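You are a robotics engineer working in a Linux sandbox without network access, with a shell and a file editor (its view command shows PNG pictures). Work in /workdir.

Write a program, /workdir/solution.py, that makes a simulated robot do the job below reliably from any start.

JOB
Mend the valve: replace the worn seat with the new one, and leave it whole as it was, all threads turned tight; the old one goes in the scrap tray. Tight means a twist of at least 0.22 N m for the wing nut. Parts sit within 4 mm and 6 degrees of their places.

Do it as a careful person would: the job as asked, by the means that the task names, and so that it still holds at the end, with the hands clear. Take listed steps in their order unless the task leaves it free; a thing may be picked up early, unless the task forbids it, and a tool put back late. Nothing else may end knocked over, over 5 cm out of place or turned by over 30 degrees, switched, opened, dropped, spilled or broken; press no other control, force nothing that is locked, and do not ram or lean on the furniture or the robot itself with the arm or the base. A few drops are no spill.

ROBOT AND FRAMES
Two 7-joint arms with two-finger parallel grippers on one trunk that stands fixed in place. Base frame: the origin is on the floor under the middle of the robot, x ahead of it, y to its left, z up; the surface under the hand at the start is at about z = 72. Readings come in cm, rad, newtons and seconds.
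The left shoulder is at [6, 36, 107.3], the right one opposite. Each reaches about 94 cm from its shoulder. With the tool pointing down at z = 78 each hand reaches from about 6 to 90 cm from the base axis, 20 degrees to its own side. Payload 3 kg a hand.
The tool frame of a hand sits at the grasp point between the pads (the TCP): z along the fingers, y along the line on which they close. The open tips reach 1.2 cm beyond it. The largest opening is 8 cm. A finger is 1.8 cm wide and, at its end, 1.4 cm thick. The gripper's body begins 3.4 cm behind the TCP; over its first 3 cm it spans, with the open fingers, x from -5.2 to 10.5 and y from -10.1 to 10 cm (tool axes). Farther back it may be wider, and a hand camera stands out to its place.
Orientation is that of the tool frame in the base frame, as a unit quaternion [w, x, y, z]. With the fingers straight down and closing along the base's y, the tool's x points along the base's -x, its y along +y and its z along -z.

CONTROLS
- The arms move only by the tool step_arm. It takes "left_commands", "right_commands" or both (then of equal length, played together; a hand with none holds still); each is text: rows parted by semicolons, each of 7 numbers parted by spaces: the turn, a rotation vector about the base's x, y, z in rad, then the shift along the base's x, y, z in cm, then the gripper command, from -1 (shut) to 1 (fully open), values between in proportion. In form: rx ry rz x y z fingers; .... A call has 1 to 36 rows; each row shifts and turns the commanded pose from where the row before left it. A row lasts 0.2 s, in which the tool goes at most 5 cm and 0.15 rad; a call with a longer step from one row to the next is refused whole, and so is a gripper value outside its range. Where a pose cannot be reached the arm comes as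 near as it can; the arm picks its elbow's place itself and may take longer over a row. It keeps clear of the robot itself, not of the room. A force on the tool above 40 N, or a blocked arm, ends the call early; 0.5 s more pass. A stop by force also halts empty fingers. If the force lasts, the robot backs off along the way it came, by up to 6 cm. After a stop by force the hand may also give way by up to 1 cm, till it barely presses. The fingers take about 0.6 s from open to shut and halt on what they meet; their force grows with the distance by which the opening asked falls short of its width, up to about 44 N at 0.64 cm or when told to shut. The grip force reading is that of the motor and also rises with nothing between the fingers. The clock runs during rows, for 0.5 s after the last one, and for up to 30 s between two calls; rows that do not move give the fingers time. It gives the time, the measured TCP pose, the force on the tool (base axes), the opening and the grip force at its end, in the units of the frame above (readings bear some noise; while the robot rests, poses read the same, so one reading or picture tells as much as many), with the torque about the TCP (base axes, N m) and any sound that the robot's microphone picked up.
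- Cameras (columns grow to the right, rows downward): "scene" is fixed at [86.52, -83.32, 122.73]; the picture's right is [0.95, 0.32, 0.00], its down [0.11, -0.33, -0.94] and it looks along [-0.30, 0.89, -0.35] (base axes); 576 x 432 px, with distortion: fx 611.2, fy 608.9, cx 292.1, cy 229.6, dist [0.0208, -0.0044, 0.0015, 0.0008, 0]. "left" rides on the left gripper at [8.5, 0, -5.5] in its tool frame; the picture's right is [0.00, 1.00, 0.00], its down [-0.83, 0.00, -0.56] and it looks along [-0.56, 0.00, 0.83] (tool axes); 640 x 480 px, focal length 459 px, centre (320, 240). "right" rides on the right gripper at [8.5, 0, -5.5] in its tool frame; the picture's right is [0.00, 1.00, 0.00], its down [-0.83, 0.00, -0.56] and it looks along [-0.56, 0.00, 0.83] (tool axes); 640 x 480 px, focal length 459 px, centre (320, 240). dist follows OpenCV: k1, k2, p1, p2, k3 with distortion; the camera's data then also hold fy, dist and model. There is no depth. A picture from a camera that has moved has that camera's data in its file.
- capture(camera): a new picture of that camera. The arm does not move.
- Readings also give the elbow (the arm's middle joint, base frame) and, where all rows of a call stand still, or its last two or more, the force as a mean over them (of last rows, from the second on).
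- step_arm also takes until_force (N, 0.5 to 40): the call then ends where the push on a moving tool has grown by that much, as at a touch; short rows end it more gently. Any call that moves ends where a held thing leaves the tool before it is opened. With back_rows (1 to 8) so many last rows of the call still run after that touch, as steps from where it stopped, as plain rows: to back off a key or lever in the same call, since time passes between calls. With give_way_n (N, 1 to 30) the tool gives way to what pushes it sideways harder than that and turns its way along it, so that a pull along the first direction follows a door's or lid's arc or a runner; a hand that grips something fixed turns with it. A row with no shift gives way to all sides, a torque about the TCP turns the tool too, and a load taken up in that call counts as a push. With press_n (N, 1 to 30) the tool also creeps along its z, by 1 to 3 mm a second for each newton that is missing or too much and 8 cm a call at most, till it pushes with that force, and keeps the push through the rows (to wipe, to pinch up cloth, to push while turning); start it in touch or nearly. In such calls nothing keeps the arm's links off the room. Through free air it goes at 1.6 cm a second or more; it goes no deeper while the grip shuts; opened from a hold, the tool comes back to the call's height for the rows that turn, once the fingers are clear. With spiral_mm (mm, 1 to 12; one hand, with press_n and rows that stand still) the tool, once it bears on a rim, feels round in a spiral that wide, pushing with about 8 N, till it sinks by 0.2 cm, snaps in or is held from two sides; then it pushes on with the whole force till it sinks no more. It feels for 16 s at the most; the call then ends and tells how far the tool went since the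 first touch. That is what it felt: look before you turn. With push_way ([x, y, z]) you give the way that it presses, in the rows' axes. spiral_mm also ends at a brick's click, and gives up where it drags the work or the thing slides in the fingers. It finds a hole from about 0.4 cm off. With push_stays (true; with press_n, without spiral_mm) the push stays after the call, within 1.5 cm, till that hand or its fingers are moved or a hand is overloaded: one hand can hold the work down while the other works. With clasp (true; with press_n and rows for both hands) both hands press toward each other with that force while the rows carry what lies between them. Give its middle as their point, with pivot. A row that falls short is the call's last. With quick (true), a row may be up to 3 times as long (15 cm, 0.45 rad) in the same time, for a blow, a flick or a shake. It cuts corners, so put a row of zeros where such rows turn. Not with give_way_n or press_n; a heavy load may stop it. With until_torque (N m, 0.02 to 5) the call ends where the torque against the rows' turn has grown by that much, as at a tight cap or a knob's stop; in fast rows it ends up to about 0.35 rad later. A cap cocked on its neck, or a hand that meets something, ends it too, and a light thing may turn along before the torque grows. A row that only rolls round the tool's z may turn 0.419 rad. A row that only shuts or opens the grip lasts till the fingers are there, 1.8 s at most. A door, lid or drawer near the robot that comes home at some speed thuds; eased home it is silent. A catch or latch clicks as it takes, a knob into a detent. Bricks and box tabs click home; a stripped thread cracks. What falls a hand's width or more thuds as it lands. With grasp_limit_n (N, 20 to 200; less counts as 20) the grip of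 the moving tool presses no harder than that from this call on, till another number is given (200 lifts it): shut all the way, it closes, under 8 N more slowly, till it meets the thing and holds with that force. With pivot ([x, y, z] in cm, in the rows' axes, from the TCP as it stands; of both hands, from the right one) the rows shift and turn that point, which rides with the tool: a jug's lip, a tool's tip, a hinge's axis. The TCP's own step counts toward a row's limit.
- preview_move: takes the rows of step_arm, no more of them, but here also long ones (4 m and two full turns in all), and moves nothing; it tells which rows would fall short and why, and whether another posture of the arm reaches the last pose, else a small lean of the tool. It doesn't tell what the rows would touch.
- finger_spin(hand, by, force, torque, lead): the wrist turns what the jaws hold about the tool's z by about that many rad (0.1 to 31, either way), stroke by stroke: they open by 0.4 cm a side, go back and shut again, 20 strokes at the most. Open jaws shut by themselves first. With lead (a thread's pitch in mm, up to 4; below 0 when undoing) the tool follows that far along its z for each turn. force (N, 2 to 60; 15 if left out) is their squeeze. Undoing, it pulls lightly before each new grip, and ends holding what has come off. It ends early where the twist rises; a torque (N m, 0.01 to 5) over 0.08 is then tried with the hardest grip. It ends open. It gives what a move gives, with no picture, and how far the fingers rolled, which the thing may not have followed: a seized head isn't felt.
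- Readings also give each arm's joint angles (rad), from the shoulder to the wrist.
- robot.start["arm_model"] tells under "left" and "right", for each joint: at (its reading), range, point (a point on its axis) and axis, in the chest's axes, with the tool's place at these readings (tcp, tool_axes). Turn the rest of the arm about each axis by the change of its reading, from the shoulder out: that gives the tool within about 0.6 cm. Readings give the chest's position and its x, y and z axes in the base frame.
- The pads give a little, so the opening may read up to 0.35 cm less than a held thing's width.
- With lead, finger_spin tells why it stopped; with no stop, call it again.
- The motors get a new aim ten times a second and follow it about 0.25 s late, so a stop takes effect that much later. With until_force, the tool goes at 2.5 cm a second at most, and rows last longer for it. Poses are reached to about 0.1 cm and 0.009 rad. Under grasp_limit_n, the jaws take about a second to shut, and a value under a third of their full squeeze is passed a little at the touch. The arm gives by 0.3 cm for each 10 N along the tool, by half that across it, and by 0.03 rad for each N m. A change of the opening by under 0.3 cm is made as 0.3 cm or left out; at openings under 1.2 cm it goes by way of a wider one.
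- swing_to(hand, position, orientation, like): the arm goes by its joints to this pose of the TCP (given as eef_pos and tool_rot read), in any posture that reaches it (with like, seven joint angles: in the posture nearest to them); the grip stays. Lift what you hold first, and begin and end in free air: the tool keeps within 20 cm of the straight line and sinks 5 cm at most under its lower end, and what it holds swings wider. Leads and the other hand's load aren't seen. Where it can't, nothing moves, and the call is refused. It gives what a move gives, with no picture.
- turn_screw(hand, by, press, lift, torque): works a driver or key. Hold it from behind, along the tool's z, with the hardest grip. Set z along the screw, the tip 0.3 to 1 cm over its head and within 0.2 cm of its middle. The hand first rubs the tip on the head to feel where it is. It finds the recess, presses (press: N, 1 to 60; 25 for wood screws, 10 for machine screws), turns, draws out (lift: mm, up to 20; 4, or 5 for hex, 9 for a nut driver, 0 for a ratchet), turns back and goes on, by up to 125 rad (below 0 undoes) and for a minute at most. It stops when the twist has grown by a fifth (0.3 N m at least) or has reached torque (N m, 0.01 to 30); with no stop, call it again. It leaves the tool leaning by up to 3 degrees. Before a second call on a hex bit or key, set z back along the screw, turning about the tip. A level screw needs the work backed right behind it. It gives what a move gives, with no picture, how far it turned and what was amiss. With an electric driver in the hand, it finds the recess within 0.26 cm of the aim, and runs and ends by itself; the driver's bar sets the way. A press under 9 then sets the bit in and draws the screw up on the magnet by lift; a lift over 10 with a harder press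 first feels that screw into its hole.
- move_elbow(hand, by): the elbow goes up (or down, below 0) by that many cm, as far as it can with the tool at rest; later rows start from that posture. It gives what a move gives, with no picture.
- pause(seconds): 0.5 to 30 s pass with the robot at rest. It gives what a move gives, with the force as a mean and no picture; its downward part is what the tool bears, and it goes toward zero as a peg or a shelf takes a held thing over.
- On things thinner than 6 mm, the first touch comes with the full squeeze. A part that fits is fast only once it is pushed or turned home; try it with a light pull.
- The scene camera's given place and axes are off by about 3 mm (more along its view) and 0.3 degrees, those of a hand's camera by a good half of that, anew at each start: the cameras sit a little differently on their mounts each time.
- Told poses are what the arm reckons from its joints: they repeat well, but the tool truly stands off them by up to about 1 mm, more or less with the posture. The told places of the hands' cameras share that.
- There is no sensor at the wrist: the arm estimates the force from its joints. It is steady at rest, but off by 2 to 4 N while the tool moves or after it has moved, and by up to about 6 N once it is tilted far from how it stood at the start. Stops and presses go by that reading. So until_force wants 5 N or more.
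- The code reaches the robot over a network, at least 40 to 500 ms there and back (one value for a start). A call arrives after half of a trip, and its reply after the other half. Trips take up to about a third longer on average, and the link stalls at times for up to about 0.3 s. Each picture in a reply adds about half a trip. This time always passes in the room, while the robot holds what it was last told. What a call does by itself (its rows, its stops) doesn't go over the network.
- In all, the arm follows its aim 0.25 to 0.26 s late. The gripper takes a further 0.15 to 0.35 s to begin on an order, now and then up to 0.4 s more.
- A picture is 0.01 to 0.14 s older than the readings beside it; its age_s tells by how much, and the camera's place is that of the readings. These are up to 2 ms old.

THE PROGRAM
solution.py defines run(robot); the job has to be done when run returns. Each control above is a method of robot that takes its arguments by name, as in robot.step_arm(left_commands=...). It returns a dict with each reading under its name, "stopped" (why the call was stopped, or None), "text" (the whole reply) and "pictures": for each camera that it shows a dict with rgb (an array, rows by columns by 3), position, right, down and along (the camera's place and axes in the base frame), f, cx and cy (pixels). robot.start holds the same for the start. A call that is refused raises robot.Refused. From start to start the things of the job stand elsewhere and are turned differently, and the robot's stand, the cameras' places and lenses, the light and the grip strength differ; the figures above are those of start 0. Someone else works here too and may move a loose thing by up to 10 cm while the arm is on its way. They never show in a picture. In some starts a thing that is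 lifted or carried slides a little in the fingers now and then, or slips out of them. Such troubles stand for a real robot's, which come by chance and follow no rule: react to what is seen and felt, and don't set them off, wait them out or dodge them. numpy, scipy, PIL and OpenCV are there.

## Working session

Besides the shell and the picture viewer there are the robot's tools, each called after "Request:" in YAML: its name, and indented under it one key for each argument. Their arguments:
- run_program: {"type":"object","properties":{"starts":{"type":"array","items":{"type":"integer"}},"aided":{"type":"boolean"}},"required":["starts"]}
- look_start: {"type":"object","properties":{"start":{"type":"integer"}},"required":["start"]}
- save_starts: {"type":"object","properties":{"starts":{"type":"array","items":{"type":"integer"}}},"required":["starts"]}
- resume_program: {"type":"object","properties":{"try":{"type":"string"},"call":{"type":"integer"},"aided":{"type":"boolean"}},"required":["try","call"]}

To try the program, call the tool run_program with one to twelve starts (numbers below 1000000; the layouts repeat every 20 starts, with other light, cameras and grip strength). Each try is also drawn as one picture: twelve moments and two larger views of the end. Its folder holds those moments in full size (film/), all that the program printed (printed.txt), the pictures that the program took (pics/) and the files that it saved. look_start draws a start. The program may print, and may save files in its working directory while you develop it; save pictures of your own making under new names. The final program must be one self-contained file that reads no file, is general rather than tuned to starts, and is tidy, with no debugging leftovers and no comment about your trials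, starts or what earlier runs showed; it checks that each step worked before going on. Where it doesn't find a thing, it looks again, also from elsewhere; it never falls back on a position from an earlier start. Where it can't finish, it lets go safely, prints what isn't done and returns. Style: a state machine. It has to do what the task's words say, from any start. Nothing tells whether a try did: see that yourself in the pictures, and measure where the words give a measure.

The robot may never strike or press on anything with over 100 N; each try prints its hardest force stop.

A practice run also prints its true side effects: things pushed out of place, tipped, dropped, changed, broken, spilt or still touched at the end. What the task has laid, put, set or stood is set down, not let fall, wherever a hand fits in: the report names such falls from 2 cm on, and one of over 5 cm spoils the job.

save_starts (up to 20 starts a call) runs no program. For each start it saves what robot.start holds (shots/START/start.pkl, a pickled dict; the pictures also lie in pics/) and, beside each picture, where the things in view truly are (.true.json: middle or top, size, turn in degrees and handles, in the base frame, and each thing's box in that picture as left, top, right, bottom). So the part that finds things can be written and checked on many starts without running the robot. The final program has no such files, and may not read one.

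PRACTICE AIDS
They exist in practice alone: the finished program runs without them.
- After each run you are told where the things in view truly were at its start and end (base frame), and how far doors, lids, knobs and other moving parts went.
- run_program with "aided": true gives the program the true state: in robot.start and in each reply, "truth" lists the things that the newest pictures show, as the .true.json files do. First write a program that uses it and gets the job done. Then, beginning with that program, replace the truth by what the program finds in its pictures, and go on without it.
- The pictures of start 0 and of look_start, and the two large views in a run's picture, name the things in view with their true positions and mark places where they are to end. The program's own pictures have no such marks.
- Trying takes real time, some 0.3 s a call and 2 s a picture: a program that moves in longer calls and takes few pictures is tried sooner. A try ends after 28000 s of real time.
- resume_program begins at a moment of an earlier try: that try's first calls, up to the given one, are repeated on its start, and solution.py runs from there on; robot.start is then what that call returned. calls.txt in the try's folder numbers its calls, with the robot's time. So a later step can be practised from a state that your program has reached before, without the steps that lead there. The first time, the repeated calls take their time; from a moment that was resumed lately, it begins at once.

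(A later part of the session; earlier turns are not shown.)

```bash
cd /workdir && cat src/40_hand.py src/50_bench.py
```

```text
# --------------------------------------------------------------------------------------- hands

TIP = 1.19
HAND_BLOCKS = np.array([
    ((-2.5, -10.2, -6.0), (2.5, 10.2, -3.4)), ((-3.2, -10.4, -10.5), (3.2, 10.4, -6.0)),
    ((-5.3, -2.2, -8.1), (-3.0, 2.2, -4.1)), ((7.0, -1.4, -8.3), (10.8, 1.4, -4.6)),
    ((2.0, -0.7, -10.0), (8.0, 0.7, -6.2)), ((-4.6, -9.0, -16.0), (4.6, 9.0, -10.0)),
    ((-5.0, -5.0, -29.0), (5.0, 5.0, -15.0))])
EYE, GAZE = vec(8.5, 0, -5.5), vec(-0.487, 0, 0.873)


class Trouble(Exception):
    """A step did not work out as it should."""


class Lost(Trouble):
    """The part is no longer between the fingers."""


def attitude(heading, pitch=0.0):
    """Fingers down and the camera looking toward heading; pitch tips the fingers that way too."""
    return turn(UP * heading) @ turn((0, -pitch, 0)) @ np.diag([-1.0, 1.0, -1.0])


def heading_of(tool):
    return bearing(-tool.R[:, 0])


def viewpoint(target, height, heading, pitch=0.0):
    """The tool pose that has the camera so high over the target, with that in the clear part of the picture."""
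    R = attitude(heading, pitch)
    return Pose(target - R @ (EYE - height / (R[2] @ GAZE) * GAZE), R)


def underside(tool):
    """The level of the lowest corner of the hand, without its fingers."""
    return tool.p[2] + np.min(HAND_BLOCKS * tool.R[2], 1).sum(1).min()


def gap_to_blocks(points, blocks):
    outside = np.maximum(np.maximum(blocks[:, 0] - points[:, None], points[:, None] - blocks[:, 1]), 0)
    return math.sqrt(np.min(np.einsum("pbk,pbk->pb", outside, outside), initial=100.0))


class Hand:
    """One arm. pose is where the tool is, aim where it has been sent, and hold the held part's pose in the tool."""

    def __init__(self, robot, side):
        self.robot, self.side = robot, side
        self.mirror = 1 if side == "right" else -1
        model = robot.start["arm_model"][side]
        joints = np.array(model["point"])
        self.shoulder = vec(*robot.start["chest position"]) + joints[1] @ np.array(robot.start["chest axes"])
        self.span = np.linalg.norm(joints[3] - joints[1]) + np.linalg.norm(joints[5] - joints[3])
        reach = vec(*model["tcp"]) - joints[5]
        self.length = abs(reach @ model["axis"][6])
        self.offset = math.sqrt(reach @ reach - self.length ** 2)
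        self.roll_middle, self.roll_play = np.mean(model["range"][6]), np.ptp(model["range"][6]) / 2
        self.calibration = Pose()
        self.part = self.hold = None
        self._read(robot.start)
        self.aim, self.opening = self.pose, min(self.width, 8.0)

    def _read(self, reply):
        def reading(name):
            return np.array(reply[f"{self.side}_{name}"], float)

        self.pose = Pose(reading("eef_pos"), Rotation.from_quat(np.roll(reading("tool_rot"), -1)).as_matrix())
        self.width, self.twist = float(reading("grip_width")), reading("moment")[2]
        if self.part:
            self.part.pose = self.pose * self.hold

    def look(self):
        return Shot(self.robot.capture(camera=self.side)["pictures"][self.side], self)

    def wrist(self, tool):
        """The wrist's middle for this tool pose, with x pointing from the tool's axis back to the arm."""
        along = tool.R[:, 2]
        top = tool.p - self.length * along
        across = unit(np.cross(along, self.shoulder - top))
        inward = np.cross(across, along)
        return Pose(top + self.offset * inward, np.column_stack([inward, across, along]))

    def roll(self, tool):
        """How far the last joint is from the middle of its range; it grows with the heading."""
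        x, y, _ = self.wrist(tool).R[:, 0] @ tool.R
        return wrap(math.atan2(y, x) + self.mirror * self.roll_middle)

    def spare_reach(self, tool):
        return self.span - np.linalg.norm(self.wrist(tool).p - self.shoulder)

    def within_reach(self, path):
        """The path, drawn toward the shoulder wherever the arm is too short for it."""
        return [tool.shifted(unit((self.shoulder - tool.p) * (1, 1, 0)) * 1.1 * max(0.3 - self.spare_reach(tool), 0))
                for tool in path]

    def straightness(self, tool):
        """1 if the fingers point straight away from the shoulder, -1 if at it."""
        return unit(tool.p - self.shoulder) @ tool.R[:, 2]

    def reaches(self, tool):
        return (self.spare_reach(tool) > 0.4 and abs(self.roll(tool)) < self.roll_play - 0.3
                and apart(tool.p, self.shoulder) > 28 and self.straightness(tool) < 0.9)

    def clearance(self, tool, opening, cloud, level_z):
        """The least room between the hand at this pose and the points or the bench. Its very tips are left out."""
        fingers = np.array([((-1.1, opening / 2, z0), (1.1, opening / 2 + thick, z1))
                            for z0, z1, thick in ((0, 0.6, 1.9), (-1, 0, 2.4), (-3.4, -1, 2.8))])
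        cloud = cloud[(cloud[:, 2] > tool.p[2] - 5) & (np.linalg.norm(cloud - tool((0, 0, -10)), axis=1) < 28)]
        wrist = self.wrist(tool)
        local, round_wrist = tool.back(cloud), wrist.back(cloud)
        near = local[np.linalg.norm(local[:, :2], axis=1) < 15]
        return min(gap_to_blocks(near, HAND_BLOCKS),
                   gap_to_blocks(np.column_stack([near[:, 0], np.abs(near[:, 1]), near[:, 2]]), fingers),
                   np.maximum(np.hypot(*round_wrist[:, ::2].T) - 5.3, np.abs(round_wrist[:, 1]) - 10).min(initial=10.0),
                   underside(tool) - level_z, wrist.p[2] - 6.5 - 10 * abs(wrist.R[2, 1]) - level_z)

    def route(self, start, goal, stride=3.0, swing=0.14):
        """Poses, one for each row, from start to goal; the tool turns the way that the wrist can go."""
        spin = self.roll(goal) - self.roll(start) + wrap(bearing(goal.p - self.shoulder) - bearing(start.p - self.shoulder))
        spin += wrap(heading_of(goal) - heading_of(start) - spin)
        lean = rotvec(turn(-UP * spin) @ goal.R @ start.R.T)
        rows = math.ceil(max(np.linalg.norm(goal.p - start.p) / stride, (abs(spin) + np.linalg.norm(lean)) / swing, 1))
        return [Pose(start.p + t * (goal.p - start.p), turn(UP * spin * t) @ turn(lean * t) @ start.R)
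                for t in np.arange(1, rows + 1) / rows]

    def play(self, path, openings=None, **until):
        """Lead the tool through the poses. Returns why it was stopped on the way, if it was."""
        openings = openings or [self.opening] * len(path)
        stopped = None
        for first in range(0, len(path), 36):
            poses = [self.aim] + path[first:first + 36]
            rows = [(*rotvec(b.R @ a.R.T), *(b.p - a.p), opening / 4 - 1)
                    for a, b, opening in zip(poses, poses[1:], openings[first:])]
            text = "; ".join(" ".join(f"{value:.5f}" for value in row) for row in rows)
            reply = self.robot.step_arm(**{f"{self.side}_commands": text}, **until)
            self._read(reply)
            self.aim, self.opening, stopped = poses[-1], openings[first + len(rows) - 1], reply["stopped"]
            if stopped:
                self.aim = self._nearest_on(poses)
                break
        if self.part and abs(self.width - self.part.width) > 0.4:
            self._read(self.robot.pause(seconds=1.0))
            if self.width < 0.15:
                raise Lost(f"the {self.part.name} slipped out of the fingers")
        return stopped

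    def _nearest_on(self, poses):
        """Where a stopped move leaves the aim: on its way, as far along as the tool got."""
        def step(a, b):
            return np.concatenate([b.p - a.p, 10 * rotvec(b.R @ a.R.T)])

        options = []
        for a, b in zip(poses, poses[1:]):
            way, got = step(a, b), step(a, self.pose)
            part = way * np.clip(way @ got / (way @ way + 1e-9), 0, 1)
            options.append((np.linalg.norm(got - part), Pose(a.p + part[:3], turn(part[3:] / 10) @ a.R)))
        miss, aim = min(options, key=lambda option: option[0])
        return aim if miss < 0.5 else self.pose

    def trust_reading(self, share=0.5):
        """With no load on the tool, what it is off by is an error of the aim."""
        self.aim = self.aim.turned(share * rotvec(self.pose.R @ self.aim.R.T), self.aim.p)
        self.aim = self.aim.shifted(share * (self.pose.p - self.aim.p))

    def follow(self, path, opening=None):
        """Go along a path through free air, and make sure that the tool got to its end."""
        stopped = self.play(path, None if opening is None else [opening] * len(path))
        if stopped or np.linalg.norm(self.pose.p - self.aim.p) > 1.0:
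            self.aim = self.aim if stopped else self.pose
            raise Trouble(f"the {self.side} hand did not get through ({stopped or 'out of reach'})")
        self.trust_reading()

    def move(self, goal, stride=3.0):
        self.follow(self.route(self.aim, goal, stride))

    def settle(self, goal):
        """Move to a pose close by, unless the tool is there to a hair."""
        for _ in range(3):
            if np.linalg.norm(self.pose.p - goal.p) > 0.12 or np.linalg.norm(rotvec(self.pose.R @ goal.R.T)) > 0.015:
                self.move(goal, 2.0)

    def feel(self, goal, force=6.0, gently=0.0):
        """Go to the goal, the last stretch gently. True if something stopped the tool."""
        way = goal.p - self.aim.p
        slow = goal.shifted(-unit(way) * min(gently, np.linalg.norm(way)))
        path = self.route(self.aim, slow, 0.48) + (self.route(slow, goal, 0.12) if gently else [])
        return bool(self.play(path, until_force=force))

    def rise(self, by, force=15.0):
        return self.feel(self.aim.shifted(UP * by), force)

    def grip(self, opening):
        self.play([self.aim] * 2, [opening] * 2)


# --------------------------------------------------------------------------------------- bench

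BENCH_GUESS = 72.0
CELL, CELLS = 0.5, 161
PITCHES, STEEP_PITCHES = (0.0, 0.2, -0.2, 0.35, -0.35, -0.5, -0.6), (0.45, -0.75)
HEADINGS = np.arange(36) * PI / 18


class Bench:
    """What is known of the valve and of all that stands around it, and where a hand has room."""

    def __init__(self):
        self.valve = Thing("valve", body_shape())
        self.tray = Thing("scrap tray", tray_shape())
        self.leaflet = Thing("leaflet", leaflet_shape())
        self.worn = Part("worn seat", seat_shape(GREY), (0, 0, 4.5), (1.42, 4.1, None))
        self.new = Part("new seat", seat_shape(BLUE), (0, 0, 4.5), (1.42, 4.1, None))
        self.new.place = "bench"
        self.cover = Part("cover", cover_shape(), (0, 0, 10.3), (3.5, 3.5, LENGTHWAYS), (3.5, 3.5, None))
        self.nuts = [Nut("first wing nut", -1), Nut("second wing nut", 1)]
        self.stack = [Part("poppet", poppet_shape(), (0, 0, 5.3), (4.6, 1.15, None), (3.2, 6.35, UP)),
                      Part("barrel", barrel_shape(), (0, 0, 4.5), (4.6, 5.5, None), (2.5, 4.95, UP)),
                      Part("stem guide", guide_shape(), (0, 0, 9.0), (1.87, 5.5, None)), self.cover] + self.nuts
        self.parts = [self.worn, self.new] + self.stack
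        self.whole = body_shape()
        for part in self.stack[1:4]:
            self.whole.stack(part.shape, part.home.p[2])
        self.bare, self.shunned = np.zeros((2, CELLS, CELLS), bool)

    @property
    def level(self):
        return self.valve.pose.p[2] if self.valve.pose else BENCH_GUESS

    @property
    def cells(self):
        """A square grid of points on the bench, round the valve."""
        steps = (np.arange(CELLS) - CELLS // 2) * CELL
        return self.valve.pose(np.dstack([*np.meshgrid(steps, steps, indexing="ij"), np.zeros((CELLS, CELLS))]))

    def things(self, *but):
        return [thing for thing in [self.valve, self.tray, self.leaflet] + self.parts if thing.pose and thing not in but]

    def bodies(self, *but):
        return [(thing.shape, thing.pose) for thing in self.things(*but)]

    def cloud(self, *but):
        return np.vstack([pose(shape.skin) for shape, pose in self.bodies(*but)] + [np.zeros((0, 3))])

    def home(self, part):
        return self.valve.pose * part.home

    def is_home(self, part):
        off = part.pose.p - self.home(part).p
        return math.hypot(*off[:2]) < 0.33 and abs(off[2]) < 0.25 and part.pose.tilt < 0.08

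    def on_stud(self, part):
        off = part.pose.p - self.home(part).p
        return isinstance(part, Nut) and math.hypot(*off[:2]) < 0.33 and -0.3 < off[2] < THREAD + 0.3 and part.pose.tilt < 0.2

    def place_of(self, part):
        """Where a part counts as being that has been found again."""
        height = part.shape.lowest(part.pose) - self.level
        if self.is_home(part) and not isinstance(part, Nut):
            return "valve"
        if part is self.worn and self.in_tray(part.shape.middle(part.pose)) and height < 1.0:
            return "tray"
        return "bench" if abs(height) < 0.35 and part.pose.tilt < 0.1 else "askew"

    def place_valve(self, pose):
        """Take the valve, still whole, to stand there, and all else to stand on the same level."""
        for thing in self.things(self.valve):
            thing.pose = thing.pose.shifted(UP * (pose.p[2] - self.level))
        self.valve.pose = pose
        for part in self.parts:
            if part.place == "valve":
                part.pose = Pose(self.home(part).p, part.pose.R if part.pose and part in self.nuts else pose.R)

    def in_tray(self, point):
        return bool(self.tray.pose and np.all(np.abs(self.tray.pose.back(point)[:2]) < (4.7, 5.7)))

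    def cells_in(self, shot):
        """Which cells the picture shows, which of all look grey in it, and their pixels."""
        seen = shot.sees(self.cells.reshape(-1, 3), self.bodies()).reshape(CELLS, CELLS)
        px = shot.project(self.cells)
        return ndimage.binary_erosion(seen, iterations=2), sample(shot.paints, px)[..., GREY] > 0.5, px

    def map_bare(self, shots):
        """Mark the cells that show as plain bench, with no edge between them and the valve."""
        plain, marked = np.zeros((2, CELLS, CELLS), bool)
        for shot in shots:
            seen, grey, px = self.cells_in(shot)
            shade = cv2.medianBlur(np.log(sample(cv2.GaussianBlur(shot.image, (0, 0), 2), px) + 12), 3)
            slope = np.sqrt(sum(cv2.Sobel(shade, cv2.CV_32F, *d) ** 2 for d in ((1, 0), (0, 1))).mean(2)) / 8
            even = grey & (slope < 0.03)
            plain |= seen & even
            marked |= seen & ~even
        labels, _ = ndimage.label(ndimage.binary_erosion(plain & ~marked, iterations=2))
        beside = labels[np.linalg.norm(self.cells - self.valve.pose.p, axis=2) < 13]
        self.bare = ndimage.binary_dilation(np.isin(labels, beside[beside > 0]), iterations=2)

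    def clutter(self, shot, part, pose):
        """The cells under and round the part at this pose where the picture shows colour or sharp edges."""
        seen, grey, px = self.cells_in(shot)
        sharp = sample(cv2.dilate(shot.tensor[..., 2], np.ones((9, 9))), px) > max(0.045, 2 * shot.faint) ** 2
        return self.under(part, pose) & self.bare & ~self.shunned & seen & (sharp | ~grey)

    def under(self, part, pose):
        cells = np.zeros_like(self.bare)
        cells[self.cell_of(pose(part.shape.skin))] = True
        return ndimage.binary_dilation(cells, iterations=4)

    def cell_of(self, points):
        index = np.rint(self.valve.pose.back(points)[..., :2] / CELL).astype(int) + CELLS // 2
        return tuple(np.moveaxis(index.clip(0, CELLS - 1), -1, 0))

    def spots(self, part):
        """Poses on the bare bench with room for the part, the handiest first."""
        clear = np.ones_like(self.bare)
        clear[self.cell_of(self.cloud(part))] = False
        edge = ndimage.distance_transform_edt(self.bare) * CELL
        room = np.minimum(edge + 1.5, ndimage.distance_transform_edt(clear) * CELL)
        places = self.cells[::3, ::3][room[::3, ::3] > 3]
        cost = 0.1 * np.linalg.norm(places - self.valve.pose.p, axis=1) + 0.3 * np.maximum(8 - edge[self.cell_of(places)], 0)
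        if part.shape.height > 4:
            for thing in (self.new, self.tray):
                if thing.pose and thing is not part:
                    cost += 0.4 * np.maximum(14 - np.linalg.norm(places - thing.pose.p, axis=1), 0)
        found = []
        for yaw in self.valve.pose.yaw + np.arange(6) * PI / 6 if part is self.cover else [part.pose.yaw]:
            covered = self.cell_of(places[:, None] + Pose.upright((0, 0, 0), yaw)(part.shape.skin[::7]))
            least = room[covered].min(1)
            costs = cost + 0.6 * np.maximum((10 if part.fallen else 5.5) - least, 0) + 20 * self.shunned[covered].any(1)
            found += [(c, p, yaw) for c, r, p in zip(costs, least, places) if r > 2.0]
        return [Pose.upright(p, yaw) for _, p, yaw in sorted(found, key=lambda spot: spot[0])]

    def strain(self, hand, tool, opening, cloud):
        """How awkward it is for the hand to come down to this pose; infinite if it cannot."""
        room = 2.5
        for rise in (0, 2, 5, 9):
            raised = tool.shifted(UP * rise)
            if room < 0.3 or not hand.reaches(raised):
                return math.inf
            room = min(room, hand.clearance(raised, opening, cloud, self.level))
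        return (1.5 * (2.5 - room) + 0.4 * abs(hand.roll(tool) - hand.roll(hand.aim))
                + 0.5 * max(2.5 - hand.spare_reach(tool), 0) + max(abs(hand.roll(tool)) + PI - tool.tilt - 2.0, 0)
                + 5 * max(abs(hand.straightness(tool) - 0.5) - 0.2, 0))

    def grasps(self, hand, part, pitch):
        """Tool poses that take the part with this pitch, each with its strain, the easiest first."""
        cloud, point = self.cloud(part), part.pose((0, 0, part.grip))
        point[2] = max(point[2], part.shape.lowest(part.pose) + TIP + (0.05 if part.fallen else 0.23))
        point[2] += max(TIP * math.cos(pitch) + abs(math.sin(pitch)) - TIP, 0)
        headings = HEADINGS if part.jaw is None else bearing(part.pose.R @ part.jaw) + vec(PI / 2, -PI / 2)
        options = []
        for tool in (Pose(point, attitude(heading, pitch)) for heading in headings):
            skew = abs(tool.R[:, 1] @ part.pose.R[:, 2] if part.jaw is None else part.pose.R[2] @ part.jaw)
            if skew < 0.4:
                lean = self.stance(part, tool.inverse() * part.pose, Pose(UP * self.level)).tilt
                risk = 10 * skew + 3 * lean + 25 * max(lean - part.shape.steady, 0)
                options.append((self.strain(hand, tool, part.opening, cloud) + risk, tool))
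        return feasible(options)

    def stance(self, part, hold, spot):
        """How to let go of a part on the spot: upright, or leaning as little as keeps the hand off the bench."""
        axis = unit(np.cross(UP, (spot * hold.inverse()).R[:, 2]))
        tips = [(x, y * (part.opening / 2 + 1.4), TIP) for x in (-0.9, 0.9) for y in (-1, 1)]
        options = []
        for lean in np.arange(0, 2.2, 0.05):
            pose = part.shape.resting(turn(axis * lean) @ spot.R, spot.p)
            tool = pose * hold.inverse()
            lack = spot.p[2] - min(underside(tool) - 0.6, tool(tips)[:, 2].min() + 0.3)
            options.append((max(lack, 0) + max(tool.R[2, 2] + 0.4, 0), pose))
            if not options[-1][0]:
                break
        return feasible(options)[0][1]

    def hooks(self, hand, part):
        """Tool poses that put the edge of one wide open finger into the part's bore, the easiest first."""
        cloud, options = self.cloud(part), []
        for pitch, way, side, heading in itertools.product((0.25, 0.35, 0.5), (-1, 1), (-1, 1), HEADINGS):
            R = attitude(heading, way * pitch)
            edge = part.pose.p + UP * (part.shape.height - 0.4) - 0.45 * way * level(heading)
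            tool = Pose(edge - R @ vec(0.9 * way, 4.7 * side, TIP), R)
            options.append((self.strain(hand, tool, 8.0, cloud), tool))
        return feasible(options)

    def drags(self, hand, part, tool):
        """Shifts that bring the hooked part along a free way to where it can be grasped, the best first."""
        cloud, start, options = self.cloud(part), part.pose, []
        low = cloud[cloud[:, 2] < self.level + part.shape.height + 0.5]
        for out in ring(16):
            for length in np.arange(1.5, 10, 1.5) if out @ unit(tool.R[:, 2] * (1, 1, 0)) < 0.3 else ():
                shift = out * length
                if (np.hypot(*(low - start.p - shift)[:, :2].T).min() < part.shape.radius + 0.4
                        or self.strain(hand, tool.shifted(shift), 8.0, cloud) == math.inf):
                    break
                part.pose = start.shifted(shift)
                ease = [strain + 3 * abs(pitch) for pitch in PITCHES for strain, _ in self.grasps(hand, part, pitch)[:1]]
                options.append((min(ease, default=20 + apart(part.pose.p, hand.shoulder)) + 0.1 * length, shift))
        part.pose = start
        return feasible(options)

    def placings(self, hand, part, hold, target, period):
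        """Poses of the part that match the target up to turns by period, each with its strain, the easiest first."""
        cloud = self.cloud(part)
        spins = np.arange(0, 2 * PI - 0.01, period) if period else HEADINGS
        poses = [target.turned(UP * spin, target.p) for spin in spins]
        return feasible((self.strain(hand, pose * hold.inverse(), part.opening, cloud) + 2.0 * bool(period and spin), pose)
                        for pose, spin in zip(poses, spins))

    def room_along(self, hand, path, opening):
        """The least room that the hand and its load have along the path."""
        cloud = self.cloud(hand.part)
        room = math.inf
        for tool in path:
            room = min(room, hand.clearance(tool, opening, cloud, self.level) - 0.6)
            if hand.part:
                skin, pose = hand.part.shape.skin, tool * hand.hold
                room = min(room, gap_to_blocks(pose.back(cloud), np.array([(skin.min(0), skin.max(0))])),
                           pose(skin)[:, 2].min() - self.level - 2.0)
            if room < 1.2:
                break
        return room

    def travel(self, hand, goal, opening=None):
        """Bring the hand to the goal: straight if the way is free, else over the top of things."""
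        start, widest = hand.aim, max(hand.opening, opening or 0, hand.width)
        path = hand.within_reach(hand.route(start, goal))
        if self.room_along(hand, [start] + path, widest) < 1.2:
            for z in max(start.p[2], goal.p[2]) + np.arange(0, 36, 1.5):
                up, over = (pose.shifted(UP * (z - pose.p[2])) for pose in (start, goal))
                across = [up] + hand.route(up, over) + [over]
                if self.room_along(hand, hand.within_reach(across), widest) >= 1.2:
                    break
            path = hand.within_reach(hand.route(start, up) + across + hand.route(over, goal))
        hand.follow(path, opening)


def feasible(options):
    return sorted((option for option in options if option[0] < math.inf), key=lambda option: option[0])
```

```bash
cd /workdir && sed -n 1,380p src/60_job.py
```

```text
# ----------------------------------------------------------------------------------------- job

SEEN, SURE = 0.45, 0.62
HOVER = 7.0
TWIST = 0.65
MOST_STEPS, MOST_REPEATS = 900, 7


class Job:
    """The state machine. Each state is a method that does one step, checks it, and returns the next state."""

    def __init__(self, robot):
        self.robot = robot
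        self.hands = [Hand(robot, side) for side in ("right", "left")]
        self.bench = Bench()
        self.hand = self.part = self.goal = self.tool = self.target = self.shift = None
        self.close_shots = self.failure = None
        self.felt_height = self.recheck = False
        self.detours = 0
        self.troubles = collections.Counter()

    def run(self):
        state, steps = self.find_valve, 0
        while state:
            steps += 1
            try:
                state = self.give_up("the work does not come to an end") if steps == MOST_STEPS else state()
            except (Trouble, self.robot.Refused) as trouble:
                state = self.take_stock(trouble)

    # ---- finding things

    def find_valve(self):
        """Find the valve roughly, give the job to the nearer arm and draw the other one back."""
        bench, pictures = self.bench, self.robot.start["pictures"]
        shots = [Shot(pictures["scene"])] + [Shot(pictures[hand.side], hand) for hand in self.hands]
        if self.troubles:
            shots = []
        near = vec(40, 0, BENCH_GUESS)
        fit = search(itertools.chain(shots, self.look_about()), bench.whole, near, 90, enough=0.5)
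        if fit.score < 0.4:
            return self.give_up("the valve was not found")
        self.hands.sort(key=lambda hand: apart(hand.shoulder, fit.pose.p))
        self.hand = self.hands[0]
        away = fit.pose.R[:, 1] @ (fit.pose.p - self.hand.shoulder) > 0
        bench.place_valve(Pose.upright(fit.pose.p, fit.pose.yaw + PI * (not away)))
        self.park(self.hands[1])
        return self.survey

    def look_about(self):
        """Pictures from high above, all over the room that the arms reach."""
        for hand in self.hands:
            for angle in (0.0, 0.7, -0.7):
                heading = angle * hand.mirror
                place = vec(*hand.shoulder[:2], BENCH_GUESS + 40) + 42 * level(heading)
                hand.move(Pose(place, attitude(heading)))
                yield hand.look()
            self.park(hand)

    def park(self, hand):
        self.bench.travel(hand, Pose((hand.shoulder[0] + 34, hand.shoulder[1], self.bench.level + 38), attitude(0.0)))

    def view(self, target, height, heading, pitch=0.0):
        """A picture of the target from about that heading, or from the nearest one that the hand can take."""
        hand, bench = self.hand, self.bench
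        for lean in (pitch, 0.2):
            for spin in sorted(wrap(HEADINGS), key=abs):
                tool = viewpoint(target, height, heading + spin, lean)
                if hand.reaches(tool) and bench.room_along(hand, [tool], 8.0) > 1.5:
                    bench.travel(hand, tool, None if hand.part else 8.0)
                    return hand.look()
        return hand.look()

    def survey(self):
        """Look the bench over from high above: the valve, the leaflet, the tray, the new seat and the bare room."""
        bench = self.bench
        shots = []
        for u, v in ((11, -15), (11, 4), (-15, 4), (-15, -15)):
            target = bench.valve.pose((u, v, 0))
            shots.append(self.view(target, 39, bench.valve.pose.yaw + PI / 2, -0.25))
        fit = search(shots, bench.whole, bench.valve.pose.p, 15)
        if fit.score < 0.35:
            raise Trouble("the valve is not where it seemed to be")
        fit = refine(shots, bench.whole, fit.pose, vec(1, 1, 1.5, 0, 0, 0.05), reaches=(9, 7, 5, 3, 2))
        bench.place_valve(Pose.upright(fit.pose.p, bench.valve.pose.yaw + wrap(fit.pose.yaw - bench.valve.pose.yaw, PI)))
        fit = search_leaflet(shots, bench.leaflet.shape, bench.valve.pose.p, bench.bodies(bench.leaflet))
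        bench.leaflet.pose = fit.pose if fit.score > SEEN else None
        for thing in (bench.tray, bench.new):
            thing.pose = None
            fit = self.scan(thing, bench.valve.pose.p, 50, shots)
            if fit.score < SEEN:
                return self.give_up(f"the {thing.name} was not found")
            thing.pose = fit.pose
        bench.map_bare(shots)
        return self.measure

    def measure(self):
        """Look at the valve from three sides. That gives its place and the camera's mounting error."""
        bench, hand = self.bench, self.hand
        middle = bearing(bench.valve.pose.p - hand.shoulder) - hand.mirror * hand.roll_middle
        self.close_shots = [self.view(bench.valve.pose((0, 0, 8)), 18.5, middle + spin) for spin in (2.05, 0, -2.05)]
        if self.calibrate(bench.level, 0.3) < 0.5:
            raise Trouble("the valve does not look as it should")
        return self.choose

    def calibrate(self, z, doubt):
        bench = self.bench
        pose = bench.valve.pose.shifted(UP * (z - bench.level))
        fit = refine(self.close_shots, bench.whole, pose, vec(0.5, 0.5, doubt, 0, 0, 0.03),
                     [(nut.shape, nut.pose) for nut in bench.nuts], reaches=(14, 14) + FAR, hand=self.hands[0])
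        bench.place_valve(fit.pose)
        return fit.score

    def scan(self, thing, near, within, shots=()):
        """Search the bench for a thing: in these pictures, then in new ones from above and from all round."""
        near, others = vec(*near[:2], self.bench.level), self.bench.bodies(thing)
        facing = bearing(near - self.hand.shoulder)
        views = [(near, 26, heading_of(self.hand.aim), -0.2), (near, 26, facing + PI, -0.2)]
        views += [(near + 14 * out, 28, facing, -0.3) for out in ring(6)]
        best = Fit()
        for shot in itertools.chain(shots, (self.view(*view).without(others) for view in views)):
            for fallen in (False, True)[:1 + bool(thing.shape.tumbles)]:
                best = best_of([best, search([shot], thing.shape, near, within, others, SURE, fallen)])
                if best.score > SURE:
                    return best
        return best

    def two_views(self, point, thing):
        """Pictures of a point from two sides, with the edges of all things but this one blotted out."""
        first = self.view(point, 20, heading_of(self.hand.aim))
        spin = -math.copysign(PI / 2, self.hand.roll(self.hand.aim))
        second = self.view(point, 20, heading_of(self.hand.aim) + spin)
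        return [shot.without(self.bench.bodies(thing)) for shot in (first, second)]

    def sight(self, thing, shot, spread=ON_BENCH):
        """The best fit of a thing in one picture, close to where it is thought to be."""
        others = self.bench.bodies(thing)
        fit = refine([shot], thing.shape, thing.pose, spread, others, reaches=(8, 5, 3, 2, 2))
        if fit.score < SURE:
            poses = turns_of(thing.shape, thing.pose, 0.12) if spread[5] > 0.1 else [thing.pose]
            poses = sweep([shot], thing.shape, poses, square(0.12, 4 * spread[0]), 0.12, others)
            fit = best_of([fit] + [refine([shot], thing.shape, pose, spread, others) for pose in poses])
        return fit

    def check_tray(self, shot):
        """See where the tray stands now. Returns how far it has been moved."""
        tray = self.bench.tray
        before, fit = tray.pose, self.sight(tray, shot)
        if fit.score < SEEN:
            fit = self.scan(tray, before.p, 30)
        if fit.score < SEEN:
            raise Trouble("the scrap tray does not show")
        tray.pose = fit.pose
        return apart(before.p, tray.pose.p)

    def check_hold(self, shot):
        """See how the part sits in the fingers now."""
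        hand, part = self.hand, self.part
        tool, others = hand.pose, self.bench.bodies(part)

        def fit_from(pose):
            return refine([shot], part.shape, pose, IN_FINGERS, others, tool.R, tool.p, (9, 6, 4, 3, 2, 2))

        fit = fit_from(part.pose)
        if fit.score < SURE:
            spins = np.arange(-0.45, 0.46, 0.15) if part.shape.period == PI else [0.0]
            poses = [part.pose.turned(UP * spin, part.pose.p).turned(tool.R[:, 1] * tip, tool.p)
                     for spin in spins for tip in np.arange(-0.5, 0.51, 0.1)]
            poses = sweep([shot], part.shape, poses, grid(0.1, 0.9 * tool.R[:, 0], 2.4 * tool.R[:, 2]), 0.1, others, keep=5)
            fit = best_of([fit] + [fit_from(pose) for pose in poses])
        if fit.score > 0.35:
            part.pose, hand.hold = fit.pose, tool.inverse() * fit.pose

    # ---- what comes next

    def choose(self):
        """Take the valve down to the worn seat, scrap that, build it up again, and turn the nuts tight."""
        bench = self.bench
        build = [bench.new] + bench.stack
        built = list(itertools.takewhile(lambda part: part.place == "valve", build))
        if self.recheck and all(part.pose and part.place != "askew" for part in bench.parts):
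            self.recheck = False
            for part in [part for part in built if part not in bench.nuts][-1:]:
                part.miss()
        missed = [part for part in bench.parts if not part.pose]
        wrong = [part for part in bench.parts if part.place in ("valve", "askew") and part not in built]
        running, down = ([nut for nut in bench.nuts if nut in built and nut.stage == stage] for stage in ("running", "down"))
        if self.failure:
            return self.finish
        if missed:
            self.part = missed[-1]
            return self.seek
        if wrong:
            self.part, self.goal = wrong[-1], "tray" if wrong[-1] is bench.worn else "bench"
        elif bench.worn.place != "tray":
            self.part, self.goal = bench.worn, "tray"
        elif running:
            self.part, self.goal = running[0], "tight"
        elif built != build:
            self.part, self.goal = build[len(built)], "valve"
        elif down:
            self.part, self.goal = down[-1], "tight"
        else:
            return self.inspect
        return self.locate

    def seek(self):
        """The part is not where it was: look for it there, on and beside the valve, and then all over the bench."""
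        bench, part = self.bench, self.part
        last, shape, others = part.last_seen, part.shape, bench.bodies()
        near, cloud = Pose.upright((*last.p[:2], bench.level), last.yaw), bench.cloud()
        height = cloud[np.hypot(*(cloud - near.p)[:, :2].T) < 6, 2].max(initial=bench.level) - bench.level + 0.6

        def close_fit(pose):
            return refine(shots, shape, pose, ASKEW, others, reaches=FAR) if pose else Fit()

        shots = self.two_views(near.p + UP * min(0.6 * height + 1, 9), part)
        fit = best_of([close_fit(bench.home(part)), close_fit(search(shots, shape, near.p, 15, others).pose)])
        if fit.score < SURE:
            fit = best_of([fit, search_heap(shots, shape, near, height, others, SURE)])
        if fit.score < SURE:
            far = self.scan(part, near.p, 35)
            if far.score > 0.3:
                shots = self.two_views(shape.middle(far.pose), part)
                fit = best_of([fit, close_fit(far.pose)])
        if fit.score < SEEN:
            return self.give_up(f"the {part.name} was not found again")
        spin = wrap(fit.pose.yaw - last.yaw, shape.period) if shape.period else 0.0
        part.pose = Pose(fit.pose.p, fit.pose.R @ turn(UP * (last.yaw + spin - fit.pose.yaw) * (fit.pose.tilt < 0.5)))
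        if part is bench.worn and apart(part.pose.p, bench.tray.pose.p) < 15:
            self.check_tray(shots[0])
        part.place = bench.place_of(part)
        self.recheck |= part.place == "askew" and apart(part.pose.p, bench.valve.pose.p) < 5
        if part.place == "bench":
            part.pose = Pose.upright((*part.pose.p[:2], bench.level), part.pose.yaw)
        elif bench.on_stud(part):
            part.travel, part.stage = np.clip(part.pose.p[2] - bench.home(part).p[2], 0, THREAD), "running"
            part.pose, part.place = self.nut_pose(part.pose.yaw), "valve" if part.travel < 0.4 * THREAD else "askew"
        return self.choose

    def destination(self, part):
        """Where the part is to go, and by which turns that pose may be varied."""
        bench = self.bench
        if self.goal == "tray":
            return bench.tray.pose.shifted(UP * TRAY_FLOOR), 0.0
        if isinstance(part, Nut):
            return bench.home(part).shifted(UP * THREAD), 0.0
        return bench.home(part), part.shape.period

    def plan_grasp(self):
        """Choose hand and grasp. What cannot go straight to its goal is first brought to a handier place."""
        bench, part = self.bench, self.part
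        part.take_by(part.ways[0])
        if bench.on_stud(part):
            return self.hands[0], self.nut_grasp(1 if self.goal == "bench" else -1)
        fallback = []
        for way, hand, pitch in itertools.product(part.ways, self.hands, PITCHES + STEEP_PITCHES * part.fallen):
            part.take_by(way)
            grasps = bench.grasps(hand, part, pitch)[:2]
            awkward = 3 * abs(pitch) + 2 * (hand is not self.hands[0]) + 4 * (way is not part.ways[0])
            fallback += [(strain + awkward, hand, tool, way) for strain, tool in grasps]
            if part.fallen or way is not part.ways[0] or self.goal == "valve" and (pitch or hand is not self.hands[0]):
                continue
            if self.goal != "bench":
                grasps = feasible((strain + onward, tool) for strain, tool in grasps for onward, _ in bench.placings(
                    hand, part, tool.inverse() * part.pose, *self.destination(part))[:1])
            if grasps and grasps[0][0] < 7:
                return hand, grasps[0][1]
        if not fallback:
            return None
        _, hand, tool, way = feasible(fallback)[0]
        part.take_by(way)
        self.goal = "bench"
        return hand, tool

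    def plan_drag(self):
        """A part that no hand can grasp where it stands may still be drawn nearer by one finger."""
        bench, part = self.bench, self.part
        options = []
        for hand in self.hands if part.place == "bench" and part in (bench.new, bench.worn) else ():
            for strain, tool in bench.hooks(hand, part)[:6]:
                options += [(strain + cost, hand, tool, shift) for cost, shift in bench.drags(hand, part, tool)[:1]]
        if not options:
            return None
        _, hand, tool, self.shift = feasible(options)[0]
        self.goal = "nearer"
        return hand, tool

    def make_room(self):
        """No hand can get at the part: move aside the nearest one that may be in the way."""
        bench, part = self.bench, self.part
        bench.shunned |= np.linalg.norm(bench.cells - part.pose.p, axis=2) < 13
        for other in sorted(bench.parts, key=lambda other: apart(other.pose.p, part.pose.p))[1:]:
            near = apart(other.pose.p, part.pose.p) < 10 + other.shape.radius
            self.part, self.goal = other, "bench"
            if near and other.place in ("bench", "askew") and other.shoves < 3 and self.plan_grasp():
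                other.shoves += 1
                return self.locate
        part.miss()
        raise Trouble(f"no hand can get at the {part.name}")

    # ---- moving a part

    def locate(self):
        """Hover over the part and see exactly where it is."""
        bench, part = self.bench, self.part
        plan = self.plan_grasp() or self.plan_drag()
        if not plan:
            return self.make_room
        hand, self.tool = plan
        if hand is not self.hand:
            self.park(self.hand)
            self.hand = hand
        bench.travel(hand, self.tool.shifted(UP * HOVER), 8.0 if self.goal == "nearer" else part.opening)
        shot = hand.look()
        if bench.on_stud(part):
            fit = self.sight(part, shot, vec(0.05, 0.05, 0.1, 0, 0, 0.3))
            fit.pose = Pose.upright(part.pose.p, fit.pose.yaw)
        else:
            fit = self.sight(part, shot, ON_BENCH if part.place == "bench" else ON_VALVE)
        if fit.score < (0.3 if bench.on_stud(part) else SEEN):
            part.miss()
            raise Trouble(f"the {part.name} is not where it was")
        shift, spin = fit.pose.p - part.pose.p, wrap(fit.pose.yaw - part.pose.yaw, part.shape.period or 2 * PI)
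        spin *= part.jaw is not None and not part.fallen
        part.pose = fit.pose
        if np.linalg.norm(shift) > 0.7 or abs(spin) > 0.3:
            return self.choose
        self.tool = self.tool.turned(UP * spin, self.tool.p).shifted(shift)
        hand.move(self.tool.shifted(UP * HOVER))
        return self.drag if self.goal == "nearer" else self.grasp

    def drag(self):
        """Hook one finger into the part's bore, and draw it along the bench."""
        hand, part = self.hand, self.part
        hand.feel(self.tool, gently=1.2)
        if hand.pose.p[2] > self.tool.p[2] + 0.8:
            raise Trouble(f"the fingers met something over the {part.name}")
        start = hand.pose.p
        hand.feel(hand.aim.shifted(self.shift), 12.0)
        part.pose = part.pose.shifted(hand.pose.p - start)
        part.miss()
        hand.rise(HOVER)
        return self.choose

    def grasp(self):
        """Come down over the part and shut the fingers on it."""
        hand, part, on_stud = self.hand, self.part, self.bench.on_stud(self.part)
        if on_stud and not self.felt_height:
            self.feel_height()
        elif hand.feel(self.tool, 8.0) and hand.pose.p[2] > self.tool.p[2] + 0.45:
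            self.doubt(part)
            raise Trouble(f"the fingers met something over the {part.name}")
        hand.grip(0.0)
        if abs(hand.width - part.width) > 0.3:
            self.doubt(part)
            raise Trouble(f"the fingers did not get the {part.name}")
        if on_stud:
            return self.unscrew if self.goal == "bench" else self.run_down
        return self.lift

    def doubt(self, part):
        """Have the part looked for afresh, unless a thread holds it."""
        if not self.bench.on_stud(part):
            part.miss()

    def feel_height(self):
        """Touch the cover beside the nut with the fingertips, which tells the height better than pictures do."""
        hand, bench = self.hand, self.bench
        expected = bench.level + 11.1 + TIP
        touched = hand.feel(self.tool.shifted(UP * (expected - 0.8 - self.tool.p[2])), gently=1.6)
        if not touched or abs(hand.pose.p[2] - expected) > 0.8:
            raise Trouble("the cover was not felt where it shows")
        self.calibrate(bench.level + hand.pose.p[2] - expected, 0.02)
        self.felt_height = True
        self.tool = Pose(self.part.pose((0, 0, self.part.grip)), self.tool.R)
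        hand.move(self.tool)
```

```bash
cd /workdir && sed -n 380,720p src/60_job.py
```

```text
    def lift(self):
        """Draw the part straight up, clear of what it stood on or in. The pads have squared and centred it."""
        hand, part = self.hand, self.part
        hold = hand.pose.inverse() * part.pose
        square_axis = SIDEWAYS * np.sign(hold.R[1, 2]) if part.jaw is UP else unit(hold.R[:, 2] * (1, 0, 1))
        hold = hold.turned(np.cross(hold.R[:, 2], square_axis), hold((0, 0, part.grip)))
        hold.p[1] -= hold((0, 0, part.grip))[1]
        hand.part, hand.hold, part.place, self.detours = part, hold, "hand", 0
        if hand.rise(2.5, 30.0):
            hand.part = None
            part.miss()
            raise Trouble(f"the {part.name} is stuck")
        return self.carry

    def plan_placing(self):
        bench, hand, part = self.bench, self.hand, self.part
        if self.goal != "bench":
            options = bench.placings(hand, part, hand.hold, *self.destination(part))
            if self.goal == "valve" and isinstance(part, Nut):
                options.sort(key=lambda option: abs(hand.roll(option[1] * hand.hold.inverse()) - 2.2))
            if options:
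                return options[0][1]
            self.goal = "bench"
        both = part is bench.worn or hand is not self.hands[0]
        options = []
        for spot in bench.spots(part):
            tool = Pose(spot.p + UP * part.grip, attitude(0.0))
            if min(other.spare_reach(tool) for other in (self.hands if both else [hand])) < 3:
                continue
            stance = bench.stance(part, hand.hold, spot)
            options += bench.placings(hand, part, hand.hold, stance, PI if part is bench.cover else 0.0)[:1]
            if options and options[-1][0] < 1.5 or len(options) > 5:
                break
        if not options:
            raise Trouble(f"there is no room for the {part.name}")
        return feasible(options)[0][1]

    def carry(self):
        """Bring the part over its goal, and look at both."""
        bench, hand, part = self.bench, self.hand, self.part
        self.target = self.plan_placing()
        hover = HOVER + 2.0 * (self.goal == "tray")
        bench.travel(hand, (self.target * hand.hold.inverse()).shifted(UP * hover))
        shot = hand.look()
        self.check_hold(shot)
        if self.goal == "bench" and self.detours < 2:
            clutter = bench.clutter(shot, part, self.target)
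            if clutter.sum() > 7:
                self.detours += 1
                bench.shunned |= ndimage.binary_dilation(clutter, iterations=5)
                return self.carry
        if self.goal == "tray" and self.check_tray(shot) > 0.6:
            return self.carry
        self.tool = self.target * hand.hold.inverse()
        if bench.strain(hand, self.tool, part.opening, bench.cloud(part)) == math.inf:
            raise Trouble(f"the {part.name} has shifted in the fingers")
        hand.move(self.tool.shifted(UP * hover))
        return self.fit if self.goal == "valve" else self.set_down

    def set_down(self):
        """Lower the part till it bears on the bench or the tray's floor. It may have slid in the fingers meanwhile."""
        bench, hand, part = self.bench, self.hand, self.part
        if not hand.feel(self.tool.shifted(-UP * 1.0), gently=1.8):
            raise Trouble(f"the {part.name} found nothing to stand on")
        if hand.pose.p[2] > self.tool.p[2] + 0.45:
            self.check_hold(hand.look())
            if part.pose.p[2] > self.target.p[2] + 0.45:
                bench.bare &= ~bench.under(part, self.target)
                raise Trouble(f"the {part.name} met something on its way down")
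        return self.release

    def fit(self):
        """Lower the part onto the valve and see by the depth that it is home. After a miss, aim a little aside."""
        hand, part = self.hand, self.part
        tool = self.tool.shifted(0.16 * level(2.4 * part.misses) * (part.misses > 1))
        if not hand.feel(tool.shifted(UP * 3.2), 8.0):
            hand.trust_reading()
            hand.settle(tool.shifted(UP * 3.2))
            hand.feel(tool.shifted(-UP * 0.6), gently=1.4)
        for force in () if isinstance(part, Nut) else (12.0, 28.0):
            if force < 20 or 0.15 < hand.pose.p[2] - tool.p[2] < 0.5 and part is self.bench.new:
                self.press(force)
        short = hand.pose.p[2] - tool.p[2]
        if abs(short) > (0.4 if isinstance(part, Nut) else 0.28):
            self.count_miss()
            raise Trouble(f"the {part.name} does not go home")
        return self.start_thread if isinstance(part, Nut) else self.release

    def count_miss(self):
        """After every third miss the part is put down, to be taken anew, and the one beneath is looked at again."""
        self.part.misses += 1
        if self.part.misses % 3 == 0:
            self.goal, self.recheck = "bench", True

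    def press(self, force):
        """Push down with about this force for a moment, and ease off again."""
        hand = self.hand
        rest = hand.aim
        hand.play([rest.shifted(-UP * 0.03 * force * share) for share in (0.3, 0.6, 1, 1, 1)])
        hand.play([rest.shifted(UP * min(hand.pose.p[2] - rest.p[2], 0))])

    def let_go(self):
        hand, part = self.hand, self.part
        hand.part = None
        hand.grip(max(hand.opening, part.opening))
        if hand.aim.p[2] < self.bench.level + 18:
            hand.rise(2.0)
            hand.move(hand.aim.shifted(UP * (HOVER - 2.0)))

    def release(self):
        """Let go, and see that the part stands as it should."""
        bench, part = self.bench, self.part
        part.pose = Pose.upright((*part.pose.p[:2], part.shape.lowest(self.target)), part.pose.yaw)
        part.place = self.goal
        self.let_go()
        shot = self.hand.look()
        fit = self.sight(part, shot, ON_VALVE if self.goal == "valve" else ON_BENCH)
        part.pose = fit.pose
        if self.goal == "tray":
            self.check_tray(shot)
        if fit.score < SEEN or self.goal != "bench" and bench.place_of(part) != self.goal:
            part.miss()
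            raise Trouble(f"the {part.name} does not show where it was put")
        return self.choose

    # ---- threads

    def nut_pose(self, yaw):
        return Pose.upright(self.bench.home(self.part).p + UP * self.part.travel, yaw)

    def nut_grasp(self, way):
        """The grasp along the wings that leaves the wrist most room to turn this way."""
        hand, nut = self.hands[0], self.part
        tools = [Pose(nut.pose.p + UP * nut.grip, attitude(nut.pose.yaw + spin)) for spin in (0, PI)]
        return min((tool for tool in tools if abs(hand.roll(tool)) < hand.roll_play - 0.3),
                   key=lambda tool: way * hand.roll(tool))

    def stroke(self, angle, swing=0.39, **until):
        """Turn the gripped nut and follow its thread. Returns whether the twist stopped it.

        How the stud pulls the tool aside over half a turn tells where it truly stands.
        """
        hand, nut = self.hand, self.part
        start, rows, off = hand.aim, math.ceil(abs(angle) / swing), hand.pose.p - hand.aim.p
        path = [start.turned(UP * part, nut.pose.p).shifted(UP * PITCH * part / (2 * PI))
                for part in angle * np.arange(1, rows + 1) / rows]
        stopped = hand.play(path, **until)
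        turned = wrap(heading_of(hand.aim) - heading_of(start) - angle / 2) + angle / 2
        if abs(turned) > 2.5:
            pull = (off + hand.pose.p - hand.aim.p) * (0.25, 0.25, 0)
            nut.home = nut.home.shifted(pull @ self.bench.valve.pose.R)
        nut.travel = max(nut.travel + PITCH * turned / (2 * PI), 0.0)
        nut.pose = self.nut_pose(nut.pose.yaw + turned)
        return bool(stopped)

    def room_to_turn(self, way):
        """How far the wrist may turn this way before it takes a new grip, half a turn back."""
        hand = self.hand
        return PI / 2 + 0.4 - way * hand.roll(hand.aim)

    def regrip(self, way):
        """Open, go half a turn back over the wings, and take the nut again."""
        hand, nut = self.hand, self.part
        high = Pose(nut.pose.p + UP * (nut.grip + 2.8), attitude(heading_of(hand.aim)))
        back = [high.turned(UP * -way * PI * k / 8, high.p) for k in range(1, 9)]
        down = [back[-1].shifted(-UP * drop) for drop in (1.6, 2.6, 2.8, 2.8)]
        path = [hand.aim, high] + back + down
        if hand.play(path + path[-1:], [nut.opening] * len(path) + [0.0]) or abs(hand.width - nut.width) > 0.3:
            raise Trouble(f"the fingers did not get the {nut.name} again")
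        hand.trust_reading()

    def holds_fast(self):
        """Try the gripped nut with a light pull. If it gives, the hand stays up with it."""
        hand = self.hand
        start, z = hand.aim, hand.pose.p[2]
        hand.play([start.shifted(UP * 0.45)] * 2)
        fast = hand.pose.p[2] - z < 0.2
        if fast:
            hand.play([start])
        return fast

    def unscrew(self):
        """Half turn by half turn, till the nut comes away."""
        hand, nut = self.hand, self.part
        nut.twist, nut.stage = 0.0, "running"
        for _ in range(24):
            room = self.room_to_turn(1)
            if room > 0.1 and self.stroke(room):
                raise Trouble(f"the {nut.name} would not turn")
            z = hand.pose.p[2]
            if nut.travel > 0.6 * THREAD and not self.holds_fast():
                nut.pose = nut.pose.shifted(UP * (hand.pose.p[2] - z))
                return self.lift
            self.regrip(1)
        raise Trouble(f"the {nut.name} does not come off")

    def start_thread(self):
        """Press the nut lightly on its stud and turn it till the thread has taken."""
        hand, nut = self.hand, self.part
        hand.play([hand.aim.shifted(-UP * 0.15)])
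        while self.room_to_turn(-1) > 1.0:
            nut.travel = THREAD
            stopped = self.stroke(-1.0, 0.14, until_torque=0.45)
            if not stopped and self.holds_fast():
                hand.part, nut.place, nut.stage = None, "valve", "running"
                nut.pose = self.nut_pose(nut.pose.yaw)
                return self.run_down
            if stopped:
                self.stroke(1.0, 0.14)
                break
            hand.feel(hand.aim.shifted(-UP * 1.0), gently=1.0)
            hand.play([hand.aim.shifted(-UP * 0.15)])
        self.count_miss()
        raise Trouble(f"the thread of the {nut.name} does not take")

    def turn_down(self, most, swing, **until):
        """One stroke toward tight, with a new grip first if the wrist has run out."""
        if self.room_to_turn(-1) < 0.1:
            self.regrip(-1)
        return self.stroke(-min(most, self.room_to_turn(-1)), swing, **until)

    def run_down(self):
        """Run the nut down to a hair over the cover: one nut that pressed alone would tip it."""
        nut = self.part
        while nut.stage == "running" and nut.travel > 0.05:
            if self.turn_down((nut.travel - 0.04) * 2 * PI / PITCH, 0.39, until_torque=0.45):
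                break
        nut.stage = "down"
        if all(other.place == "valve" and other.stage != "running" for other in self.bench.nuts):
            return self.tighten
        self.let_go()
        return self.choose

    def tighten(self):
        """Turn ever more slowly as the twist rises, till it is well over what counts as tight.

        If that takes long, the cover may have settled, and the other nut is tried again.
        """
        bench, hand, nut = self.bench, self.hand, self.part
        stops, turned = int(nut.twist > 0), 0.0
        for _ in range(40):
            yaw = nut.pose.yaw
            if stops == 0:
                stops += self.turn_down(PI, 0.12, until_torque=0.35)
            elif stops == 1:
                stops += self.turn_down(1.4, 0.04, until_torque=TWIST)
            else:
                self.turn_down(0.04, 0.04)
            turned += abs(wrap(nut.pose.yaw - yaw))
            if hand.twist > TWIST:
                break
        else:
            raise Trouble(f"the {nut.name} does not get tight")
        if turned > 2.0:
            for other in bench.nuts:
                other.stage = "down"
        nut.twist, nut.stage = hand.twist, "tight"
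        self.let_go()
        return self.choose

    # ---- the end, and what to do when a step fails

    def inspect(self):
        """See that the valve is whole and the worn seat still in the tray."""
        bench = self.bench
        shots = [self.view(bench.valve.pose((0, 0, 9)), 18.5, bench.valve.pose.yaw + PI / 2 + spin) for spin in (-0.7, 0.7)]
        for part in bench.stack[1:2] + bench.stack[3:]:
            fit = refine(shots, part.shape, part.pose, vec(0.2, 0.2, 0.2, 0.04, 0.04, 0.3), bench.bodies(part), reaches=(8, 5, 3, 2))
            if np.linalg.norm(fit.pose.p - bench.home(part).p) > 0.4 or fit.pose.tilt > 0.1:
                return self.give_up(f"the {part.name} does not sit in its place")
        worn = bench.worn
        shot = self.view(worn.pose.p, 22, bearing(worn.pose.p - self.hand.shoulder), -0.25)
        self.check_tray(shot)
        if self.sight(worn, shot).score < SEEN or bench.place_of(worn) != "tray":
            worn.miss()
            raise Trouble("the worn seat does not show in the tray")
        return self.finish

    def finish(self):
        """Draw the hand clear and say how things stand."""
        bench = self.bench
        undone = [f"the {part.name} is not in its place" for part in [bench.new] + bench.stack if part.place != "valve"]
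        undone += [f"the {nut.name} is not tight" for nut in bench.nuts if nut.place == "valve" and nut.stage != "tight"]
        undone += ["the worn seat is not in the scrap tray"] * (bench.worn.place != "tray")
        if self.failure:
            print(f"Not done: {'; '.join([self.failure] + undone)}.")
        else:
            print("The valve has its new seat, both nuts are tight, and the worn seat is in the scrap tray.")
        if self.hand:
            with contextlib.suppress(Trouble, self.robot.Refused):
                self.park(self.hand)

    def take_stock(self, trouble):
        """After a failed step: get clear, and take the work up again from a fresh look."""
        print(f"Trouble: {trouble}.")
        self.troubles[str(trouble)] += 1
        if isinstance(trouble, Lost):
            self.part.miss()
            self.hand.part = None
        if self.failure:
            return self.put_down if self.hand and self.hand.part else self.finish
        if self.troubles[str(trouble)] >= MOST_REPEATS:
            return self.give_up(f"again and again, {trouble}")
        if self.part is None:
            return self.find_valve
        return self.draw_back if isinstance(trouble, Lost) else self.back_off

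    def draw_back(self):
        """The part has fallen and may stand round the fingers, so they rise before they open."""
        self.hand.rise(4.0)
        self.hand.grip(8.0)
        return self.choose

    def back_off(self):
        hand = self.hand
        if hand.part:
            hand.rise(3.0, 20.0)
            return self.carry
        self.let_go()
        return self.choose

    def give_up(self, reason):
        """Set down what the hand holds, and end."""
        self.failure, self.goal = reason, "bench"
        return self.back_off if self.part else self.finish

    def put_down(self):
        """The last resort: lower the part where it is, and let go once something bears it."""
        hand, part = self.hand, self.part
        hand.part, part.place = None, "bench"
        hand.feel(hand.aim.shifted(UP * (self.bench.level - part.pose.p[2] - 0.5)))
        self.let_go()
        return self.finish


def run(robot):
    Job(robot).run()
```

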